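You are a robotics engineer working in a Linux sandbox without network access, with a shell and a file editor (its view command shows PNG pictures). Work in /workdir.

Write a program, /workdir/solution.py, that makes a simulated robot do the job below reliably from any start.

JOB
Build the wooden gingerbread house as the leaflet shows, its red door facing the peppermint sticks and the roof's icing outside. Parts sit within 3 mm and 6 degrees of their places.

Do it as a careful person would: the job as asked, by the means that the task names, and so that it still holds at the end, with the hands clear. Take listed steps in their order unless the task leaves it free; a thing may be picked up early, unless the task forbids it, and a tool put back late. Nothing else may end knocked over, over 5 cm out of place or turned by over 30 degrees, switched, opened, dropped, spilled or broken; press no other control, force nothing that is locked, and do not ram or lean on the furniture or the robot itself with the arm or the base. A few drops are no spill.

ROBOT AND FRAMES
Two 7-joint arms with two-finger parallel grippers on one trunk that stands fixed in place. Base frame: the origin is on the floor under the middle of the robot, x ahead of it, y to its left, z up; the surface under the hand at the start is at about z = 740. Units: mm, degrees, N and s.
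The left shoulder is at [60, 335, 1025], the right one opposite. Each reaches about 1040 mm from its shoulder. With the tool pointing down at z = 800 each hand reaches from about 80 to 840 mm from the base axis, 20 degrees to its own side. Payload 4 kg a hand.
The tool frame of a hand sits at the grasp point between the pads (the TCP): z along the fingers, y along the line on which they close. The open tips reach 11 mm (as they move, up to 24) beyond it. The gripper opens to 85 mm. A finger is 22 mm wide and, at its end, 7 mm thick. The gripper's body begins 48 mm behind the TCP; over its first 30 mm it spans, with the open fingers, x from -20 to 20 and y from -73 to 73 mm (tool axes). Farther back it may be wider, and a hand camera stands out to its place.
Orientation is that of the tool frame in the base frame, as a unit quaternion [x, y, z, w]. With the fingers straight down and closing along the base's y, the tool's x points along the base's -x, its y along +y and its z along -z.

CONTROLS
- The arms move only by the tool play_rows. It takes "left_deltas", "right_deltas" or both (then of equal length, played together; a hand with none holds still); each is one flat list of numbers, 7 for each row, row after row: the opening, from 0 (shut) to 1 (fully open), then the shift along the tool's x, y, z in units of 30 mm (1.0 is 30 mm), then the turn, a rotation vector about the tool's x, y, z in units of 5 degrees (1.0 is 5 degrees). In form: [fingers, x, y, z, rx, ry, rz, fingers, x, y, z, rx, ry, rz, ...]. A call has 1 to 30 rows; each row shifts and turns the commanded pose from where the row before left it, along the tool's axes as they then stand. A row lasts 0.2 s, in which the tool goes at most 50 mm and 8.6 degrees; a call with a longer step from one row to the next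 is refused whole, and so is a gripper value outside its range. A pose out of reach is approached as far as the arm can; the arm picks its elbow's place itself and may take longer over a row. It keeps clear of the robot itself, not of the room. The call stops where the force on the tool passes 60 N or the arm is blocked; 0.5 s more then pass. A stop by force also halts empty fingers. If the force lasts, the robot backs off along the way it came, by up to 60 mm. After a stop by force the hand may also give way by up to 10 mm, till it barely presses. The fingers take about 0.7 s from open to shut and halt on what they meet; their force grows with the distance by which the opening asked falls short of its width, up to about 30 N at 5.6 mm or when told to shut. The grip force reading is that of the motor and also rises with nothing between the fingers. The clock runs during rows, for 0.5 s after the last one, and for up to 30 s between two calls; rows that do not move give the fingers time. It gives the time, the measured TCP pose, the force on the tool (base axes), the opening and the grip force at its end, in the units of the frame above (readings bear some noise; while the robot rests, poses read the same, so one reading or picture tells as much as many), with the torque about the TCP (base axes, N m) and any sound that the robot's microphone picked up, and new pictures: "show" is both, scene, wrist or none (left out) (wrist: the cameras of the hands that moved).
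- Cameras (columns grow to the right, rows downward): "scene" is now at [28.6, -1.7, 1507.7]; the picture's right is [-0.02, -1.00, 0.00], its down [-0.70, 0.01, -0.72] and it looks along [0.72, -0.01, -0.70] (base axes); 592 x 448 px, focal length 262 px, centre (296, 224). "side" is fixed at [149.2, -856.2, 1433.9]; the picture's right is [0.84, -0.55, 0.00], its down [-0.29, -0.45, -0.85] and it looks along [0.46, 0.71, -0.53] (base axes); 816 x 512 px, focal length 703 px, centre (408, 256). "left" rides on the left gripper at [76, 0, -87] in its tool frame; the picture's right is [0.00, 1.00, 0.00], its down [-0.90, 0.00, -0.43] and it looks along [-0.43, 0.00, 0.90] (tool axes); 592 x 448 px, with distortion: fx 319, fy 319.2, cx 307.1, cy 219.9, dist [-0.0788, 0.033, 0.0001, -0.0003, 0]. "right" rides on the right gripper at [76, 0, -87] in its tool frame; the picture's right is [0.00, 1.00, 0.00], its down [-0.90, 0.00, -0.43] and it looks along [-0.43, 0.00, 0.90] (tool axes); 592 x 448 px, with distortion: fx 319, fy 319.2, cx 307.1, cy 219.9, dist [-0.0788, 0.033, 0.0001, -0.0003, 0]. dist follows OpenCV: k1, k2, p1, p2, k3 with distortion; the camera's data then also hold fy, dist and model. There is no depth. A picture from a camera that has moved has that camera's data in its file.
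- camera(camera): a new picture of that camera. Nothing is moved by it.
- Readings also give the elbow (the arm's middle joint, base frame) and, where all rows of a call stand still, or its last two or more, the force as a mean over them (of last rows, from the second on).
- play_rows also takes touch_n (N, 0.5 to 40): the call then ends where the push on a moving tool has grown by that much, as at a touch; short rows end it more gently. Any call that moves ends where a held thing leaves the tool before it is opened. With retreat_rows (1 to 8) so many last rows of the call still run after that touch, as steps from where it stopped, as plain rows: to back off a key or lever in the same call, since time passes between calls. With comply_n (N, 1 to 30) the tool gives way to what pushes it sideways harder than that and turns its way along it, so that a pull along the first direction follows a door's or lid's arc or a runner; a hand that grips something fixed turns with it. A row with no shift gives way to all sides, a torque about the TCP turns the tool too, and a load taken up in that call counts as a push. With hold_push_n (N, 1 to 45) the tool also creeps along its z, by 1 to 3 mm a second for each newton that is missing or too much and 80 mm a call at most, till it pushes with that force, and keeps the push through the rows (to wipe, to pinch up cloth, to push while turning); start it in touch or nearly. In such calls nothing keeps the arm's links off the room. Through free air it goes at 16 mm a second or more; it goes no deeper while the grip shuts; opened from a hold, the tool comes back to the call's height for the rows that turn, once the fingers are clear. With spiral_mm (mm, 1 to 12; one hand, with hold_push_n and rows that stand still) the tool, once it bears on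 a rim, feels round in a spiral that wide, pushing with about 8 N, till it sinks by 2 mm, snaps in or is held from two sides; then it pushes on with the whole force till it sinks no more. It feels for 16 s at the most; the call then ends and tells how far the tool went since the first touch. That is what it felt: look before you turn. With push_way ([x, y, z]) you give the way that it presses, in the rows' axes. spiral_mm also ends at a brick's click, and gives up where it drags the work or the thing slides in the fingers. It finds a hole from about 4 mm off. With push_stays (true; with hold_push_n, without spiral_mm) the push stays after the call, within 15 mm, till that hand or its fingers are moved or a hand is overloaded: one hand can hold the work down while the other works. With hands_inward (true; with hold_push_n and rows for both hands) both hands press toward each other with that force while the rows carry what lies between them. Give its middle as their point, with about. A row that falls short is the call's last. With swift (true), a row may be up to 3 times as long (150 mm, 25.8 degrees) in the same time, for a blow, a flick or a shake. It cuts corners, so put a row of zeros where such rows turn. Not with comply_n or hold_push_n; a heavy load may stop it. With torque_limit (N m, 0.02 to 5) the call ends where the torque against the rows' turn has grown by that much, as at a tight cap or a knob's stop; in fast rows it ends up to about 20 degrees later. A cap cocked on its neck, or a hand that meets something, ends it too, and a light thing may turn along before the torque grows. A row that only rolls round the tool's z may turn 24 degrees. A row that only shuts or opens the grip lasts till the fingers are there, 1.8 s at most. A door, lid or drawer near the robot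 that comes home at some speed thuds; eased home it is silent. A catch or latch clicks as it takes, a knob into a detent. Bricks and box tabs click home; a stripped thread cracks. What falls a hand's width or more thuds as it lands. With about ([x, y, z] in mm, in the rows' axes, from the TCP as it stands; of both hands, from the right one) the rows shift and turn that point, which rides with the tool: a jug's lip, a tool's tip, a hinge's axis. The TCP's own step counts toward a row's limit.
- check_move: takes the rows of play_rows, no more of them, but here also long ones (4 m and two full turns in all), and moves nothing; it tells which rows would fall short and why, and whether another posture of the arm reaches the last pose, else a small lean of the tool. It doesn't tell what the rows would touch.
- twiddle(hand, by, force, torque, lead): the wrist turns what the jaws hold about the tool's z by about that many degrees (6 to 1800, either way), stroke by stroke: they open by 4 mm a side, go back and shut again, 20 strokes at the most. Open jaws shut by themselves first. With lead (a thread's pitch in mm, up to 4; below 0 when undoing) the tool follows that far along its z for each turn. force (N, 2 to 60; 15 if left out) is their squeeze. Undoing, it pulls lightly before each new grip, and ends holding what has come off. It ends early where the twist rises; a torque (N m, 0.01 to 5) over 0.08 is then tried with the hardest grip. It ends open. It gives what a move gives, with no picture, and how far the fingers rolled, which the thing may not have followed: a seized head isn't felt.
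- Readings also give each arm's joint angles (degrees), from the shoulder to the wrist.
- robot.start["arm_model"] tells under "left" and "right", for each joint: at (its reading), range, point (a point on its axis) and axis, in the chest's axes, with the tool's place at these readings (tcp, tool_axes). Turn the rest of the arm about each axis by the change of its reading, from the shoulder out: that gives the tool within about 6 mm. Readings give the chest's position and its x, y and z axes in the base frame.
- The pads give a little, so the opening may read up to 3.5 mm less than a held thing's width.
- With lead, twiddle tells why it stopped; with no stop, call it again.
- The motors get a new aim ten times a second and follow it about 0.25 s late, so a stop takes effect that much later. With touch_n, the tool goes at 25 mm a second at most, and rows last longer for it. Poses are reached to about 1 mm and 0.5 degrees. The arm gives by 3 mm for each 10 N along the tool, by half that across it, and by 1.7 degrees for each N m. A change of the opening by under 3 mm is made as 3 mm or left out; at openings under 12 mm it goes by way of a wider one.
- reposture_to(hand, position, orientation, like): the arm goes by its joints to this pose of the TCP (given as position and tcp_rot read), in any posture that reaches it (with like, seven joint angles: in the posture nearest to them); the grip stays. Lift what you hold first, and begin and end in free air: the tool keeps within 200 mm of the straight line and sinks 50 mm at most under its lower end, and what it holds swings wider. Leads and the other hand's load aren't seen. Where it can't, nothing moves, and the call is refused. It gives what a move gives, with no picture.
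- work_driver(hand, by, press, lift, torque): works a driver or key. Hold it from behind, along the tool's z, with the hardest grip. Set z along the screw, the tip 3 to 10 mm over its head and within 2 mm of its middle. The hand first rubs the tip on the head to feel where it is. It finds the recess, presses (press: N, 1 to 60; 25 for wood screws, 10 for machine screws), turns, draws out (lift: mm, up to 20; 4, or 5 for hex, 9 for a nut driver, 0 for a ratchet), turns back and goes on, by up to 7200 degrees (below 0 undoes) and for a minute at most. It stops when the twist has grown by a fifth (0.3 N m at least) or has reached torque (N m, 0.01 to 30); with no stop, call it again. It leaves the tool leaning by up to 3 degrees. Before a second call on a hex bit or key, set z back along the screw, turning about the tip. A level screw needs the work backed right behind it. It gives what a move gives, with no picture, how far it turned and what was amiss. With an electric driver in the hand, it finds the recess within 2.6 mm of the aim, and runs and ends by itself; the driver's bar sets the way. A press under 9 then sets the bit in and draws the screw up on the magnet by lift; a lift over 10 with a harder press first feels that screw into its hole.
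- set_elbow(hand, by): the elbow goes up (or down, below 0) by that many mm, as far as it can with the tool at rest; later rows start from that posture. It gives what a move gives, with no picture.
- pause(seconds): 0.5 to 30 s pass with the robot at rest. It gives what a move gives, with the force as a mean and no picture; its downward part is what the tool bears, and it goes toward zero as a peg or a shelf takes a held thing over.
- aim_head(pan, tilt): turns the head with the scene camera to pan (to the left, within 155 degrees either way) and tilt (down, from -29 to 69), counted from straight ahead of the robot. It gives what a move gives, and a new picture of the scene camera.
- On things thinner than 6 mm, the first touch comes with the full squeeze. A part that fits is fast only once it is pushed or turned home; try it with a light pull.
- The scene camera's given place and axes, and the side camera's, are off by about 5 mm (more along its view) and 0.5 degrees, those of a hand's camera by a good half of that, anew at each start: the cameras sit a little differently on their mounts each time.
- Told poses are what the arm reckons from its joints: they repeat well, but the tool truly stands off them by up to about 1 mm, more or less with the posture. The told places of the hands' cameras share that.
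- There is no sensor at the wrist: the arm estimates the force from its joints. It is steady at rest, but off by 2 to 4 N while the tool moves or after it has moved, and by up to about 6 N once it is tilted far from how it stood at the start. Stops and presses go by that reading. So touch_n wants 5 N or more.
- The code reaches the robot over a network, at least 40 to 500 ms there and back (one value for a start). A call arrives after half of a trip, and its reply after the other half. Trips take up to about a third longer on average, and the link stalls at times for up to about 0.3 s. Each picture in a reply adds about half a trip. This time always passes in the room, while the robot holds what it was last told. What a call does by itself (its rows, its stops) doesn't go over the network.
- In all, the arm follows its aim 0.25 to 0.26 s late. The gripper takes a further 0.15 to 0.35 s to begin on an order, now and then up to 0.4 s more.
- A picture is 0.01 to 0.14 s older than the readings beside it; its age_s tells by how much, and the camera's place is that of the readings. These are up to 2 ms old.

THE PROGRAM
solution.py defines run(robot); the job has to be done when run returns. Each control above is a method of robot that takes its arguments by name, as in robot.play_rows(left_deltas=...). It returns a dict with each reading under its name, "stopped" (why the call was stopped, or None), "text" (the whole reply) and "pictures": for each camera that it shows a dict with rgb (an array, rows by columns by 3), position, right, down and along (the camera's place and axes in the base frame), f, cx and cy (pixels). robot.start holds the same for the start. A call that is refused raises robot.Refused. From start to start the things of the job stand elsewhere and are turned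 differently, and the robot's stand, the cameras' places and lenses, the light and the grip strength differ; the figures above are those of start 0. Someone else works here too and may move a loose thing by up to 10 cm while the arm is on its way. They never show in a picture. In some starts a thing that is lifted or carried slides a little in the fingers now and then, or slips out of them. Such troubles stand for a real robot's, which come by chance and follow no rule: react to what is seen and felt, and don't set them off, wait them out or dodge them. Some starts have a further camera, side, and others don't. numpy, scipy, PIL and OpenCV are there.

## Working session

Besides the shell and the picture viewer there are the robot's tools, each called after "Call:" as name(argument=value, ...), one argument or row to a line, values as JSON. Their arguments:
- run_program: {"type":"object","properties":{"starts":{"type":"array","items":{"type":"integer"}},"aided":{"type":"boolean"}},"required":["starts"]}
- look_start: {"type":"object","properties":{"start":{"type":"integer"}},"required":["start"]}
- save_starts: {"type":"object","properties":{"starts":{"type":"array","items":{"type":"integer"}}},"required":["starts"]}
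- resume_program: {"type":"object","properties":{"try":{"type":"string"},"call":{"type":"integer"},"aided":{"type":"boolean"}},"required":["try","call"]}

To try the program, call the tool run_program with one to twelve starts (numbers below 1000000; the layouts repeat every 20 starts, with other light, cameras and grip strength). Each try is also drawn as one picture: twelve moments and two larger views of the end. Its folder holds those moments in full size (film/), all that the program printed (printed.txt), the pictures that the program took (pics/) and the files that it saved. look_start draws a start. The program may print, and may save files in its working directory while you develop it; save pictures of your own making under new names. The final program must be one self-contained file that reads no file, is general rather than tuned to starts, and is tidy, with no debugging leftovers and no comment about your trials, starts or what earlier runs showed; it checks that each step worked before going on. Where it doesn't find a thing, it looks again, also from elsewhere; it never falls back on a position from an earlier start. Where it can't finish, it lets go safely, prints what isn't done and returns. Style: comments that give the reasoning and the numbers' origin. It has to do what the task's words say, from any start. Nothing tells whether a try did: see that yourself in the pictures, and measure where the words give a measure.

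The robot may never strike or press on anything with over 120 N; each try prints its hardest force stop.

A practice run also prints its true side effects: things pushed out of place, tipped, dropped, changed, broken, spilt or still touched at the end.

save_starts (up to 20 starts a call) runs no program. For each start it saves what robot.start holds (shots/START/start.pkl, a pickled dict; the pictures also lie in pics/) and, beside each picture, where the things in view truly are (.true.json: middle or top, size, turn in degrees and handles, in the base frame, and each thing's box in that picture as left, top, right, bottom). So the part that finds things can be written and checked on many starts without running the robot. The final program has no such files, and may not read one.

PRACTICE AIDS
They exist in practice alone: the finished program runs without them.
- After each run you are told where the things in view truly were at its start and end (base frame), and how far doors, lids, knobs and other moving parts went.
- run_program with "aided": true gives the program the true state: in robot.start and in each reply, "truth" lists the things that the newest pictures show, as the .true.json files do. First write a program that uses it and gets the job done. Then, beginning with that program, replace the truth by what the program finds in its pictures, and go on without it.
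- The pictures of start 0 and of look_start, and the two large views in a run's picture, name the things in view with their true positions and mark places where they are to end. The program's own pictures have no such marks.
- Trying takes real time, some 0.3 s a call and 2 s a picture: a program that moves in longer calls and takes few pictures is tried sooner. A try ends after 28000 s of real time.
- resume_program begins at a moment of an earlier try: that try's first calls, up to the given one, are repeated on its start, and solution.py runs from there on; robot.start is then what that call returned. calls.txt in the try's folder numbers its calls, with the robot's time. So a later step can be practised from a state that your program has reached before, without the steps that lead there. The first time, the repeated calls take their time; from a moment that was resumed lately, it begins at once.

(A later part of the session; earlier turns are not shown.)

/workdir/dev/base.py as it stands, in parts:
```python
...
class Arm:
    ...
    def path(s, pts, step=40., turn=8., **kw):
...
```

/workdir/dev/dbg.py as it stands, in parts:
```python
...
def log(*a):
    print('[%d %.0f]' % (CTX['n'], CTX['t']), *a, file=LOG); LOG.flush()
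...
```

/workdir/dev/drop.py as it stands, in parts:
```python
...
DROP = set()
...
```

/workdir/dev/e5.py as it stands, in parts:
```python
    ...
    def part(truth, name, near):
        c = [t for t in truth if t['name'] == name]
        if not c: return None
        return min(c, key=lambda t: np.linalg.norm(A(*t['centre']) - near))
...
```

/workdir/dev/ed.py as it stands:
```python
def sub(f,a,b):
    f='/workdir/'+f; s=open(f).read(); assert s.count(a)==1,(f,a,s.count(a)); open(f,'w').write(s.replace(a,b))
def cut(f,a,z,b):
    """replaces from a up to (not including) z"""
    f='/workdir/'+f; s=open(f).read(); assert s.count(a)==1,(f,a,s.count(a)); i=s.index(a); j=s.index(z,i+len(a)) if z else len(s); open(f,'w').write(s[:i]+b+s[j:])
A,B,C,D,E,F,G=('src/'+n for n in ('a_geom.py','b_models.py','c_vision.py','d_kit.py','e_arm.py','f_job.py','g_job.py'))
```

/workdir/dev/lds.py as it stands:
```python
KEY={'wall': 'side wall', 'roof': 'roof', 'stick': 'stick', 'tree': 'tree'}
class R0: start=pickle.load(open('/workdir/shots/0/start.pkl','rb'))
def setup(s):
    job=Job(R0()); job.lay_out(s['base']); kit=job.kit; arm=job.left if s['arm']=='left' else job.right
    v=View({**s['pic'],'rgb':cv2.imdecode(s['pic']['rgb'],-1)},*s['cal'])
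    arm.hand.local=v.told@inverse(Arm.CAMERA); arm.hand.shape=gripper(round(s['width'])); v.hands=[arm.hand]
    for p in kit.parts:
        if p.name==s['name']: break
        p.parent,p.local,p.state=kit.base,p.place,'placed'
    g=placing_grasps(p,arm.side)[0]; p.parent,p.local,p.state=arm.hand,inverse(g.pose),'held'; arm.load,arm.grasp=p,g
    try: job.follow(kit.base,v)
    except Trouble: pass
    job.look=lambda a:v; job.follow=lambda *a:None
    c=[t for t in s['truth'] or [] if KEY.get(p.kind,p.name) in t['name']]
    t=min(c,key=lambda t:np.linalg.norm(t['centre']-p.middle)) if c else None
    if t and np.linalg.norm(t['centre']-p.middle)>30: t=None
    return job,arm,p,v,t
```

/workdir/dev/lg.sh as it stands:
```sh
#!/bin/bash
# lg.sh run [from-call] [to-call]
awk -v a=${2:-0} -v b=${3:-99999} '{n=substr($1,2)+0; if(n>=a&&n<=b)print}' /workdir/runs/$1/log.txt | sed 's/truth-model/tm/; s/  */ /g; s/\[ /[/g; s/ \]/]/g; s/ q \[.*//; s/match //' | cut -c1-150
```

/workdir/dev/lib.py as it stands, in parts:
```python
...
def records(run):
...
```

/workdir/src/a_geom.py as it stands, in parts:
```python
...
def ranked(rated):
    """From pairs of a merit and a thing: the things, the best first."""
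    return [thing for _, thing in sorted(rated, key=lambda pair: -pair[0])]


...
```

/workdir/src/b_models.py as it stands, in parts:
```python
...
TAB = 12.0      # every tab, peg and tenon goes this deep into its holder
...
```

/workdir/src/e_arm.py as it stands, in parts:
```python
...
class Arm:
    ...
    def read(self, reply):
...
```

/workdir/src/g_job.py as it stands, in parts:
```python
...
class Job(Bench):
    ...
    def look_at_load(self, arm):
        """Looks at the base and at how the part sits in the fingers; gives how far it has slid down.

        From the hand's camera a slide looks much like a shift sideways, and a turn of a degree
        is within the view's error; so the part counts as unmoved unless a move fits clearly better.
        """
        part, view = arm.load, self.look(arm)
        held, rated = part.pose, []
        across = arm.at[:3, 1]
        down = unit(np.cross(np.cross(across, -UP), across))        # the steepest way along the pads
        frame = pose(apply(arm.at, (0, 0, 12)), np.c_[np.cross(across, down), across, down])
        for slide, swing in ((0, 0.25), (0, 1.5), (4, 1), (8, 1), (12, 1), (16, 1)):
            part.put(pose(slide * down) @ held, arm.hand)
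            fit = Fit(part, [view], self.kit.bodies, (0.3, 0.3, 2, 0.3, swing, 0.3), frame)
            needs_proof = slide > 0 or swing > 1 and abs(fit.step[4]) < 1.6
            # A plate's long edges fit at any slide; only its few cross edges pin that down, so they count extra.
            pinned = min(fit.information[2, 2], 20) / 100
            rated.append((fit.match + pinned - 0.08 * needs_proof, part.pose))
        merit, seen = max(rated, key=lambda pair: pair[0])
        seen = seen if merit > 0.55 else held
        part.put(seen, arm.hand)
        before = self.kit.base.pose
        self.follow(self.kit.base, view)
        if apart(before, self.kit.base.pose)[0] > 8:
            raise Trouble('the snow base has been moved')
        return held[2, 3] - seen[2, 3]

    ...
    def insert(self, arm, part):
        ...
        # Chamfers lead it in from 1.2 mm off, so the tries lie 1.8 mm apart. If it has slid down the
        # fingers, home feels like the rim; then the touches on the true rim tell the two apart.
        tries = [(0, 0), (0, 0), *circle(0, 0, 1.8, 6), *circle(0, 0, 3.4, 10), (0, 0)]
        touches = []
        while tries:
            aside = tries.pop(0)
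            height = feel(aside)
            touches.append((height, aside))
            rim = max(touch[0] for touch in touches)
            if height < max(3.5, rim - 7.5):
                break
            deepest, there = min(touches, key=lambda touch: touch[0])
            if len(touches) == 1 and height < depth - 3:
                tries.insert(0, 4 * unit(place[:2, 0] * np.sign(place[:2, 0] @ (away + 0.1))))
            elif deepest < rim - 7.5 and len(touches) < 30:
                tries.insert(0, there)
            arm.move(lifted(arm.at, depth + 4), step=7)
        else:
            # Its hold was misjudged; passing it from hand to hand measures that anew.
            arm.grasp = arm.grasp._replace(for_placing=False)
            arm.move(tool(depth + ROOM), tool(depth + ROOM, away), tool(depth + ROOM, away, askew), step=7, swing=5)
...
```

```bash
cd /workdir && cat > /tmp/e.py <<'EOF'
exec(open('dev/ed.py').read())
sub(G, """            rim = max(touch[0] for touch in touches)
            if height < max(3.5, rim - 7.5):
                break
""", """            rim = max(depth - 1, *(touch[0] for touch in touches))
            if height < rim - 7.5:
                break
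""")
sub(G, "if len(touches) == 1 and height < depth - 3:", "if len(touches) == 1 and height < TAB - 3:")
EOF
python /tmp/e.py; cat > dev/t49.py <<'EOF'
import sys,re
exec(open('/workdir/dev/lib.py').read())
run,a,b=sys.argv[1],int(sys.argv[2]),int(sys.argv[3])
R=records(run); L={}
for l in open(f'/workdir/runs/{run}/log.txt'):
    m=re.match(r'\[(\d+) \d+\] ((fetch|lay_roof|straighten|insert|hand_over|set_down|TROUBLE|poke) .*)',l)
    if m: L.setdefault(int(m[1]),[]).append(m[2][:40])
last={}
for k in range(a,min(b,len(R))):
    n,kw,r=R[k]
    if n=='camera' and isinstance(r,dict):
        now=dict(last)
        for w in r['truth']:
            if 'gable' in w['name'] and abs(w['centre'][1])<150: now[w['name'][:1]]='%d/%d'%(w['centre'][0],w['tilt'])
            if 'roof' in w['name'] and abs(w['tilt']-50)<4 and abs(w['centre'][2]-865)<6: now['R' if w['centre'][1]<0 else 'L']='%d,%d,%d'%tuple(w['centre'])
        if now!=last: print(k,{x:v for x,v in now.items() if last.get(x)!=v}); last=now
    for x in L.get(k,[]):
        if not x.startswith('poke'): print('  ',k,x)
EOF
python dev/t49.py 029_start128 520 900 | head -50; python dev/t49.py 029_start128 1411 2150 | head -80
```

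```text
520 {'d': '432/0', 'w': '524/0'}
   535 lay_roof right right roof panel
550 {'w': '526/2', 'R': '478,-33,865'}
   559 lay_roof right left roof panel
574 {'w': '527/3', 'R': '479,-33,865', 'L': '479,33,865'}
   606 straighten window gable
613 {'d': '430/2', 'w': '524/0', 'R': '476,-33,865', 'L': '476,33,865'}
   693 straighten door gable
   713 fetch right roof panel
   724 hand_over right
731 {'d': '430/3'}
   749 lay_roof left right roof panel
764 {'R': '479,-33,865'}
   784 fetch left roof panel
   794 hand_over left
   803 TROUBLE in hand_over the left elbow woul
   806 hand_over left
   818 TROUBLE in hand_over the left elbow woul
   821 hand_over left
832 {'d': '430/2'}
   848 TROUBLE in hand_over the left elbow woul
   851 lay_roof right left roof panel
866 {'L': '479,33,865'}
   895 insert right chimney
   1411 TROUBLE in insert the chimney does not g
   1411 set_down right
1421 {'d': '433/0', 'w': '530/6', 'L': '490,33,865', 'R': '490,-32,865'}
   1497 straighten window gable
1505 {'d': '427/6', 'w': '524/0', 'L': '481,33,865', 'R': '480,-32,865'}
   1505 fetch right roof panel
   1510 TROUBLE in fetch the right roof panel no
   1542 straighten door gable
1552 {'d': '432/0', 'w': '528/4', 'L': '486,33,865', 'R': '486,-32,865'}
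   1566 fetch right roof panel
   1576 hand_over right
   1601 lay_roof left right roof panel
1616 {'d': '430/3', 'w': '526/2', 'L': '484,33,865', 'R': '476,-33,865'}
   1684 straighten door gable
1692 {'d': '433/0', 'w': '529/5', 'L': '487,33,865', 'R': '480,-33,865'}
   1692 fetch right roof panel
   1703 hand_over right
1710 {'d': '432/0'}
   1728 lay_roof left right roof panel
1743 {'d': '431/2', 'w': '528/4', 'L': '486,33,865', 'R': '476,-32,865'}
   1787 straighten window gable
1796 {'d': '430/3', 'w': '527/2', 'L': '484,33,865', 'R': '474,-32,865'}
   1796 fetch right roof panel
   1805 hand_over right
1812 {'w': '527/3'}
   1831 lay_roof left right roof panel
1846 {'d': '429/4', 'w': '525/1', 'L': '482,33,865', 'R': '477,-33,865'}
   1878 straighten door gable
1885 {'d': '433/0', 'w': '529/5', 'L': '487,33,865', 'R': '482,-33,865'}
   1885 fetch left roof panel
   1894 hand_over left
   1919 lay_roof right left roof panel
1934 {'w': '530/5', 'L': '479,33,865', 'R': '483,-33,865'}
   1990 straighten window gable
1997 {'d': '431/2', 'w': '526/2', 'L': '475,33,865', 'R': '479,-33,865'}
   1997 fetch right roof panel
   2006 hand_over right
   2032 lay_roof left right roof panel
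2047 {'d': '430/2'}
   2083 fetch left roof panel
   2092 hand_over left
   2103 TROUBLE in hand_over the left elbow woul
   2106 hand_over left
   2117 TROUBLE in hand_over the left elbow woul
   2120 hand_over left
```

```bash
cd /workdir && dev/lg.sh 029_start128 535 550 | grep -v "fit " | cut -c1-125; cat > /tmp/t.py <<'EOF'
exec(open('/workdir/dev/lib.py').read())
import os
# gable lean after the roofs in all recorded dev runs
for d in sorted(glob.glob('/workdir/runs/0[12]*/log.txt')):
    s=open(d).read()
    n=s.count('] straighten')
    if n: print(os.path.basename(os.path.dirname(d)),n,'drops' if 'PRACTICE' in s else '',end=' | ')
print(len(glob.glob('/workdir/runs/0[12]*/log.txt')))
EOF
python /tmp/t.py
```

```text
[535 949] move right at [514.71 -227.95 858.13] err [-0.1 -0.1 0.1] 0.00 w 6.0
[535 949] lay_roof right right roof panel
[537 953] move right at [457.61 -35.85 958.63] err [-0.01 -0.38 -0.69] 0.22 w 6.0
[540 956] move right at [457.27 -35.72 946.28] err [0.35 -0.01 0.42] 0.24 w 6.0
[540 956] look_at_load right
[542 957] -> look_at_load 3.5921755587096413
[543 959] move right 6 at [456.02 -40. 928.43] err [-0.43 0.03 -0.98] 0.36 w 6.0
[544 961] move right 5 TOUCH at [457.12 -42.8 920.43] err [0.66 2.3 9.95] 0.50 w 6.0
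[545 963] move right at [457.12 -42.8 919.73] err [0. 0. -0.7] 0.48 w 24.0
[546 966] move right at [456.62 -7.4 910.73] err [-0.46 0.25 -0.19] 0.23 w 24.0
[547 968] move right at [456.42 -4.6 921.73] err [0.07 -0.08 0.39] 0.11 w 24.0
[548 969] move right at [456.52 -4.3 972.23] err [0.1 0.3 0.5] 0.16 w 24.0
[550 970] verify right right roof panel
[550 970] -> verify True
[550 970] pick left roof panel
014_start26 1  | 015_start40 1 drops | 016_start59 1  | 018_start32 3 drops | 019_start34 29 drops | 019_start35 17 drops | 027_start125 1 drops | 027_start126 2 drops | 027_start128 1 drops | 029_start128 10 drops | 71
```

```bash
cd /workdir && for r in 014_start26 016_start59 027_start125 027_start126 015_start40; do echo "== $r"; python - <<EOF
import re
exec(open('/workdir/dev/lib.py').read())
run='$r'
R=records(run); L={}
for l in open(f'/workdir/runs/{run}/log.txt'):
    m=re.match(r'\[(\d+) \d+\] ((lay_roof|straighten|TROUBLE in (str|lay)|PRACTICE DROP).*)',l)
    if m: L.setdefault(int(m[1]),[]).append(m[2][:28])
b=[w['centre'] for w in R[0][2]['truth'] if 'base' in w['name']]
last={}; out=[]
for k,(n,kw,r) in enumerate(R):
    if n=='camera' and isinstance(r,dict):
        b=[w['centre'] for w in r['truth'] if 'base' in w['name']] or b
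        if not b: continue
        now=dict(last)
        for w in r['truth']:
            c=np.array(w['centre'])-b[0]
            if 'gable' in w['name'] and abs(c[1])<9 and abs(c[2]-63)<3: now[w['name'][:1]]=int(c[0]-(75 if w['name'][0]=='w' else -17))
            if 'roof' in w['name'] and abs(w['tilt']-50)<4 and abs(c[2]-101)<6: now['R' if c[1]<0 else 'L']=int(c[0]-30)
        ch={x:v for x,v in now.items() if abs(last.get(x,99)-v)>1}
        if ch: out.append(str(ch).replace("'",'').replace(' ','')); last.update(ch)
    out+=L.get(k,[])
print('; '.join(out))
EOF
done
```

```text
== 014_start26
{w:0}; {d:0}; lay_roof right right roof pa; {R:0}; lay_roof right left roof pan; {L:0}; straighten window gable; TROUBLE in straighten no fin
== 016_start59
{w:0}; {d:1}; {d:-4}; straighten door gable; {d:0}; lay_roof right right roof pa; {R:-1}; lay_roof right left roof pan; {L:1}
== 027_start125
{w:0}; PRACTICE DROP door gable 5 1; {d:0}; PRACTICE DROP right wall 3 1; {d:-5}; straighten door gable; {d:0}; lay_roof right right roof pa; {R:0}; lay_roof right left roof pan; {L:0}; PRACTICE DROP left tree 3 6 ; PRACTICE DROP right tree 8 1
== 027_start126
{w:0}; PRACTICE DROP door gable 11 ; {d:0}; PRACTICE DROP left wall 9 11; {w:10}; {w:5,d:-5}; straighten window gable; {w:0}; straighten door gable; {d:0}; lay_roof right right roof pa; {R:-2}; lay_roof right left roof pan; {L:1}; PRACTICE DROP chimney 5 13 [; PRACTICE DROP green gumdrop 
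== 015_start40
PRACTICE DROP window gable 6; {w:0}; {d:0}; PRACTICE DROP right wall 10 ; {w:6}; straighten window gable; {w:0}; lay_roof right right roof pa; {R:0}; lay_roof right left roof pan; {L:2}; PRACTICE DROP chimney 4 13 [; {w:2,R:2}
```

```bash
cd /workdir && grep -n "pick yellow\|insert .* yellow\|TROUBLE" runs/030_start139/log.txt | cut -c1-100 | tail -14; k=$(grep "pick yellow" runs/030_start139/log.txt | head -1 | sed 's/^\[\([0-9]*\).*/\1/'); dev/lg.sh 030_start139 $k $((k+32)) | cut -c1-125 | tail -42
```

```text
880:[697 1126] pick yellow gumdrop
892:[708 1142] insert right yellow gumdrop
964:[774 1240] TROUBLE in insert the yellow gumdrop does not go into its hole
977:[794 1280] TROUBLE in hand_over the yellow gumdrop is not seen in the fingers
987:[811 1321] TROUBLE in hand_over the yellow gumdrop has moved in the fingers
1035:[874 1404] insert right yellow gumdrop
1036:[876 1411] TROUBLE in insert the right hand fell short of its aim
1103:[929 1512] TROUBLE in hand_over the left elbow would meet the wall
1122:[953 1559] TROUBLE in take the fingers did not get hold of the yellow gumdrop
1124:[954 1560] TROUBLE in hand_over the fingers did not get hold of the yellow gumdrop
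1138:[971 1581] TROUBLE in take the fingers did not get hold of the yellow gumdrop
1140:[972 1582] TROUBLE in hand_over the fingers did not get hold of the yellow gumdrop
1146:[986 1615] TROUBLE in hand_over the left elbow would meet the wall
1231:[1059 1756] insert left yellow gumdrop
[697 1126] fit red gumdrop 1.00 n 78 [-0.37 0.21 0.15 0.11 0.43 0.35] tm [-0.3 0.5 0.41] yaw -103.0 tilt 0
[697 1126] -> verify True
[697 1126] -> inspect True
[697 1126] pick yellow gumdrop
[699 1131] move left at [429.34 209.37 1013.38] err [-1.04 -0.23 -0.27] 0.52 w 84.9
[701 1133] move right at [308.36 -282.87 980.61] err [-0.62 0.34 0.2] 0.28 w 36.3
[703 1134] fit right block 0.98 n 544 [0.37 0.04 -0.01 0. 0. -0.05] tm [-0.54 1.23 0.48] yaw -90.0 tilt 0
[703 1134] fit yellow gumdrop 0.94 n 34 [0.11 0.55 0.32 1.4 0.96 0.04] tm [-0.56 0.85 0.67] yaw -90.0 tilt 0
[703 1134] GRASP w 21/36 tip [0. -1. 6.] yaw -90 lean [-12. -0.] placing
[703 1134] take right yellow gumdrop
[704 1136] move right at [309.47 -284.16 844.59] err [0.05 -0.04 -0.6] 0.32 w 36.3
[705 1138] move right 10 at [309.47 -290.96 811.39] err [0.03 0.44 0.43] 0.27 w 36.3
[706 1140] move right 10 at [309.77 -293.26 800.89] err [0.33 0.22 -0.29] 0.35 w 36.3
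[707 1141] move right at [309.67 -293.26 800.89] err [-0.1 0. 0.] 0.00 w 20.8
[708 1142] move right at [308.97 -293.16 821.29] err [-0.7 0.1 0.4] 0.00 w 20.8
[708 1142] insert right yellow gumdrop
[710 1146] move right at [303.57 -100.06 837.29] err [0.21 0.24 -0.06] 0.23 w 20.8
[712 1147] fit snow base 0.98 n 382 [0.25 0.13 -0.58 -0. -0. -0.02] tm [-0.8 0.43 -0.47] yaw -90.0 tilt 0
[713 1149] move right at [303.5 -99.94 837.14] err [-0.11 0.21 0.37] 0.12 w 20.8
[714 1150] move right at [316. -100.64 836.24] err [0.39 -0.47 -0.54] 0.41 w 20.8
[714 1150] look_at_load right
[716 1151] fit yellow gumdrop 0.43 n 49 [0.01 0.12 0.59 -0.02 -0.08 0.] tm [-2.02 -0.54 1.27] yaw 0.0 tilt 1
[716 1151] fit yellow gumdrop 0.48 n 48 [-0.13 0.16 1.84 -0.06 -2.67 0.01] tm [-2.75 -0.58 2.43] yaw 0.0 tilt 1
[716 1151] fit yellow gumdrop 0.47 n 49 [-0.21 0.17 -2.15 -0.04 -1.84 -0.] tm [-2.77 -0.59 2.47] yaw 0.0 tilt 1
[716 1151] fit yellow gumdrop 0.18 n 56 [-0.13 0.24 -5.05 -0.07 -0.49 -0.01] tm [-2.32 -0.68 3.61] yaw 0.0 tilt 1
[716 1151] fit yellow gumdrop 0.04 n 56 [-0.02 0.25 -0.22 -0.11 -0.11 -0.01] tm [-2.08 -0.7 12.46] yaw 0.0 tilt 1
[716 1151] fit yellow gumdrop 0.02 n 58 [-0.01 0.13 0.26 -0.07 -0.06 -0.01] tm [-2.05 -0.57 16.93] yaw 0.0 tilt 1
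[716 1151] fit snow base 1.00 n 367 [0.12 0.24 -0.11 -0. -0. 0.03] tm [-0.92 0.19 -0.37] yaw -90.0 tilt 0
[716 1151] -> look_at_load 1.7536183792077509
[717 1153] move right 8 at [316.09 -100.96 820.12] err [-0.15 -0.81 -0.51] 0.11 w 20.8
[718 1155] move right 8 TOUCH at [317.19 -99.26 813.62] err [0.93 0.9 14.75] 0.17 w 20.8
[719 1156] move right at [316.69 -99.36 829.72] err [-0.5 -0.1 0.1] 0.00 w 20.8
[720 1158] move right 8 at [315.89 -100.56 820.12] err [-0.35 -0.41 -0.51] 0.19 w 20.8
[721 1160] move right 8 TOUCH at [316.69 -100.06 813.42] err [0.43 0.1 14.55] 0.53 w 21.1
[722 1161] move right at [316.19 -99.96 829.52] err [-0.5 0.1 0.1] 0.48 w 21.1
[723 1162] move right 8 at [318.39 -99.96 820.22] err [0.35 0.19 -0.41] 0.18 w 21.1
[724 1164] move right 8 TOUCH at [318.39 -100.16 812.62] err [0.33 0. 13.75] 0.11 w 21.1
[725 1165] move right at [317.79 -100.26 828.22] err [-0.6 -0.1 -0.4] 0.00 w 21.1
[726 1166] move right 8 at [317.59 -98.96 820.52] err [0.45 -0.37 -0.11] 0.11 w 21.1
[727 1168] move right 8 TOUCH at [317.19 -98.56 812.42] err [0.03 0.04 13.55] 0.38 w 21.1
[728 1170] move right at [316.59 -98.56 828.82] err [-0.6 0. 0.4] 0.17 w 21.1
[729 1171] move right 8 at [315.59 -98.86 820.42] err [0.25 -0.27 -0.21] 0.11 w 21.1
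```

```bash
cd /workdir && k=$(grep "insert .* yellow" runs/026_start115/log.txt | head -1 | sed 's/^\[\([0-9]*\).*/\1/'); dev/lg.sh 026_start115 $k $((k+11)) | grep "fit\|look_at\|TOUCH" | cut -c1-125 | head -14; ls -la /tmp/loads.pkl; cat dev/t43.py; cat dev/mkload2.py | head -50
```

```text
[380 536] fit snow base 0.97 n 368 [-0.66 -0.26 -0.58 -0. -0. 0.05] tm [-0.05 0.92 0.61] yaw -90.0 tilt 0
[382 538] look_at_load right
[384 539] fit yellow gumdrop 0.41 n 59 [-0.09 -0.12 -0.88 0.06 -0.06 0.] tm [-0.62 0.77 2.31] yaw 0.0 tilt 3
[384 539] fit yellow gumdrop 0.42 n 55 [-0.11 0.04 -0.27 -0.05 -2.28 0.] tm [-1.15 0.59 2.84] yaw 0.0 tilt 3
[384 539] fit yellow gumdrop 0.16 n 56 [-0.06 -0.29 -2.6 0.03 -0.16 0.] tm [-0.62 0.95 4.58] yaw 0.0 tilt 3
[384 539] fit yellow gumdrop 0.08 n 61 [-0.08 0.33 -2.82 -0.11 -0.28 -0.02] tm [-0.69 0.28 8.36] yaw 0.0 tilt 3
[384 539] fit yellow gumdrop 0.09 n 70 [-0.06 0.37 -4.4 -0.11 -0.23 -0.01] tm [-0.68 0.24 10.78] yaw 0.0 tilt 3
[384 539] fit yellow gumdrop 0.14 n 69 [0.03 0.17 0.25 -0.07 0.15 -0.] tm [-0.41 0.47 19.44] yaw 0.0 tilt 3
[384 539] fit snow base 0.99 n 368 [0.06 0.03 0.07 -0. -0. 0.] tm [-0.11 0.89 0.53] yaw -90.0 tilt 0
[384 539] -> look_at_load -0.35477751514497413
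[386 543] move right 8 TOUCH at [415.31 98.79 811.69] err [0.19 0.33 14.11] 0.33 w 21.2
-rw-r--r-- 1 agent agent 141674876 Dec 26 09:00 /tmp/loads.pkl
exec(open('/workdir/dev/lib.py').read()); exec(open('/workdir/dev/lds.py').read())
import sys
E={}; k=int(sys.argv[1])
for i,s in list(enumerate(pickle.load(open('/tmp/loads.pkl','rb'))))[k::2]:
    job,arm,p,v,t=setup(s); m0=p.middle
    if t is None and s['truth']: continue
    c=t['centre'] if t else m0+(0,-4.7,-17.4); before=c-m0
    slid=job.look_at_load(arm); e=c-p.middle; E.setdefault(p.kind,[]).append(np.r_[before,e])
    if np.linalg.norm(e[:2])>2.5 or abs(e[2])>3 or np.linalg.norm(before)>4: print(i,s['run'][:3]+s['run'][9:],s['call'],p.name,'true',before.round(1),'left',e.round(1),'BAD' if np.linalg.norm(e)>3.5 else '')
for k,e in E.items(): print(k,len(e),np.sqrt((np.array(e)**2).mean(0)))
exec(open('/workdir/dev/lib.py').read())
import sys,re
# held parts just before they go in, from the record and the log: nominal grasp, truth from the picture
def nums(s): return np.array(s.replace('[','').replace(']','').split(),float)
out=[]
for d in sorted(glob.glob('/workdir/runs/0*/rec.pkl')):
    run=d.split('/')[-2]
    if run<'015': continue
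    L=open(f'runs/{run}/log.txt').read().split('\n'); cal={}; base=None
    for l in L:
        m=re.search(r'MOUNT (\w+) (\[.*?\]) base (\[.*?\]) worst \S+ (\[.*?\])',l)
        if m:
            b=step_pose(nums(m[3]))
            if m[1]=='right': base=b
            cal[m[1]]=[step_pose(nums(m[2])),nums(m[4]),base@inverse(b) if apart(base,b)[0]<6 else np.eye(4)]
    if len(cal)<2: continue
    R=records(run); handed=set()
    for i,l in enumerate(L):
        m=re.match(r'\[(\d+) \d+\] +(.*)',l)
        if not m: continue
        c,t=int(m[1]),m[2]
        if t.startswith('fetch'): handed.add(t[6:])
        if t.startswith('hand_over'): handed.add(name)
        if t.startswith(('insert','lay_roof')): name=t.split(' ',2)[2]
        if t.startswith('look_at_load') and name not in handed and c+2<len(R) and R[c+2][0]=='camera':
            a='left' if 'left' in t else 'right'; r=R[c+2][2]; last=R[c+1][2]; pic=r['pictures'][a]
            if not r.get('truth'): continue
            out.append(dict(run=run,call=c+2,name=name,arm=a,pic={**pic,'rgb':cv2.imencode('.png',pic['rgb'])[1]},cal=cal[a],width=last[a+'_grip_width'],base=base,truth=r['truth']))
    if run=='025_start99':
        for n in (189,192,201,211):
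            pic=loadpic(f'runs/024_start99/pics/{n}_right.png')
            out.append(dict(run='024_start99',call=n,name='right roof panel',arm='right',pic={**pic,'rgb':cv2.imencode('.png',pic['rgb'])[1]},cal=cal['right'],width=6.1,base=base,truth=None))
pickle.dump(out,open('/tmp/loads.pkl','wb')); print(len(out))
```

```bash
cd /workdir && cat > /tmp/e.py <<'EOF'
exec(open('dev/ed.py').read())
sub(G, """        held, rated = part.pose, []
""", """        held = part.pose
        rated = [(0, held)]
""")
sub(G, """            needs_proof = slide > 0 or swing > 1 and abs(fit.step[4]) < 1.6
            # A plate's long edges fit at any slide; only its few cross edges pin that down, so they count extra.
            pinned = min(fit.information[2, 2], 20) / 100
            rated.append((fit.match + pinned - 0.08 * needs_proof, part.pose))
        merit, seen = max(rated, key=lambda pair: pair[0])
        seen = seen if merit > 0.55 else held
""", """            merit = fit.match - 0.08 * (slide > 0 or swing > 1 and abs(fit.step[4]) < 1.6)
            # A plate's long edges fit at any slide; only its few cross edges pin that down, so they count extra.
            if merit > 0.55:
                rated.append((merit + min(fit.information[2, 2], 20) / 100, part.pose))
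        seen = ranked(rated)[0]
""")
EOF
python /tmp/e.py; grep -n "def ranked" -A4 src/*.py; python dev/mkload2.py; (python dev/t43.py 0 > /tmp/o0.txt &  python dev/t43.py 1 > /tmp/o1.txt; wait); cat /tmp/o0.txt /tmp/o1.txt | cut -c1-130
cat > dev/t50.py <<'EOF'
import glob,re,collections
T=collections.defaultdict(list)
for d in sorted(glob.glob('/workdir/runs/0[123]*/log.txt')):
    run=d.split('/')[-2]
    if run<'016' or run>='029': continue
    cur=None; handed=set()
    for l in open(d):
        m=re.match(r'\[(\d+) \d+\] +(.*)',l)
        if not m: continue
        t=m[2]
        if t.startswith('fetch'): handed.add(t[6:])
        if t.startswith('insert'):
            cur=t.split(' ',2)[2]
            if cur in handed: cur=None; continue
            handed.add(cur); T[cur].append([run,0])
        elif t.startswith(('verify','TROUBLE')): cur=None
        elif cur and 'TOUCH' in t: T[cur][-1][1]+=1
for k,v in T.items(): print(k,len(v),[(r[:3]+r[9:],n) for r,n in v if n>1])
EOF
python dev/t50.py
```

```text
src/a_geom.py:33:def ranked(rated):
src/a_geom.py-34-    """From pairs of a merit and a thing: the things, the best first."""
src/a_geom.py-35-    return [thing for _, thing in sorted(rated, key=lambda pair: -pair[0])]
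src/a_geom.py-36-
src/a_geom.py-37-
588
20 01542 146 left wall true [ 1.7 -0.2 -3.9] left [ 1.7 -0.3 -0. ] 
22 01542 202 right roof panel true [  0.1  -4.6 -13.9] left [ 0.2 -0.7  0.2] 
90 01654 130 left wall true [0.3 0.1 1.9] left [0.1 0.  3.3] 
98 01658 198 left roof panel true [  0.1   3.5 -14.7] left [ 0.5 -1.1  0.5] 
174 01936 718 left tree true [-1.1 -0.4 -6.4] left [-1.  -0.4 -0.4] 
206 02055 57 window gable true [ 0.4 -0.1 -5. ] left [ 0.  -0.2 -0.9] 
364 02374 203 left roof panel true [  0.5   3.4 -13.3] left [ 0.5 -0.  -0.5] 
368 02374 311 left tree true [-1.2 -0.1 -4.6] left [-1.4 -0.2  0.2] 
382 02375 295 left tree true [-0.5 -0.6 -9.5] left [-0.9 -0.7  2.5] 
388 02599 80 door gable true [-0.9  0.7  0.6] left [-1.1 -0.9  3.8] BAD
396 02599 298 left tree true [ -0.7   0.2 -14.3] left [-0.8  0.1  0.5] 
402 02499 192 right roof panel true [  0.   -4.7 -17.4] left [ -0.   -4.7 -17.4] BAD
404 02499 211 right roof panel true [  0.   -4.7 -17.4] left [  0.   -4.7 -17.4] BAD
410 026100 187 left roof panel true [ 0.5  1.1 -3.8] left [ 0.7  0.3 -0.5] 
490 026115 80 door gable true [-0.3  0.7  2.7] left [-0.5  1.4  3.2] 
570 029128 903 chimney true [-0.2 -0.9 -7.9] left [-0.1 -0.8  0.7] 
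gable 53 [0.7  0.84 1.09 0.72 0.73 1.44]
roof 51 [0.74 1.47 4.96 0.65 1.09 3.51]
stick 34 [0.85 0.59 1.03 0.67 0.61 0.94]
tree 36 [0.79 0.71 3.38 0.82 0.71 1.05]
wall 52 [0.81 0.53 1.14 0.82 0.61 1.34]
chimney 11 [0.48 0.83 2.56 0.48 0.71 1.2 ]
gumdrop 57 [0.8  0.55 1.38 0.81 0.54 0.99]
21 01542 192 right roof panel true [  0.3  -4.2 -13.7] left [ 0.5 -0.6  0.4] 
23 01542 212 right roof panel true [ -0.1  -4.5 -14.3] left [-0.  -0.8 -0.1] 
75 01652 61 window gable true [0.1 1.  1.2] left [-0.2  0.9  3.2] 
83 01653 119 right wall true [-0.5 -0.7  0.3] left [-0.3 -0.7  3.2] 
235 02132 201 right wall true [ 1.8 -0.4 -4.5] left [ 1.6 -0.4 -1.9] 
279 02360 163 right roof panel true [ -4.4  -3.8 -14.5] left [-3.3  0.3  1.3] BAD
289 02363 57 window gable true [ 1.2 -0.8 -6.7] left [1.  0.3 0.4] 
401 02499 189 right roof panel true [  0.   -4.7 -17.4] left [-0.1  0.3  0.1] 
403 02499 201 right roof panel true [  0.   -4.7 -17.4] left [  0.   -4.7 -17.4] BAD
461 026111 57 window gable true [  0.3  -0.1 -14.7] left [ 0.1 -0.4 -6.9] BAD
501 026115 384 yellow gumdrop true [-0.2  0.6  3.6] left [-0.2  0.6  3.6] BAD
wall 51 [0.71 0.6  1.17 0.67 0.61 1.34]
roof 56 [0.9  1.42 4.72 0.74 0.8  2.42]
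stick 34 [0.65 0.65 1.13 0.55 0.67 0.86]
gable 51 [0.58 0.72 2.41 0.63 0.59 1.91]
tree 37 [0.58 0.76 1.17 0.56 0.75 0.95]
gumdrop 43 [0.72 0.59 1.28 0.69 0.63 1.1 ]
chimney 22 [0.62 0.74 0.91 0.63 0.69 1.12]
window gable 51 [('01650', 5), ('02055', 3), ('02363', 3), ('026111', 4)]
door gable 51 [('02363', 2), ('027139', 2)]
right wall 50 [('02132', 3)]
left wall 49 []
chimney 35 []
left stick 36 [('02135', 4), ('02371', 2)]
right stick 36 [('01749', 2)]
left tree 36 [('01934', 19), ('01936', 3), ('02374', 3), ('02375', 4), ('02599', 4)]
right tree 35 [('01749', 6)]
red gumdrop 35 [('02360', 3)]
yellow gumdrop 34 [('02373', 2), ('026111', 3), ('026115', 19)]
green gumdrop 34 [('026111', 6)]
```

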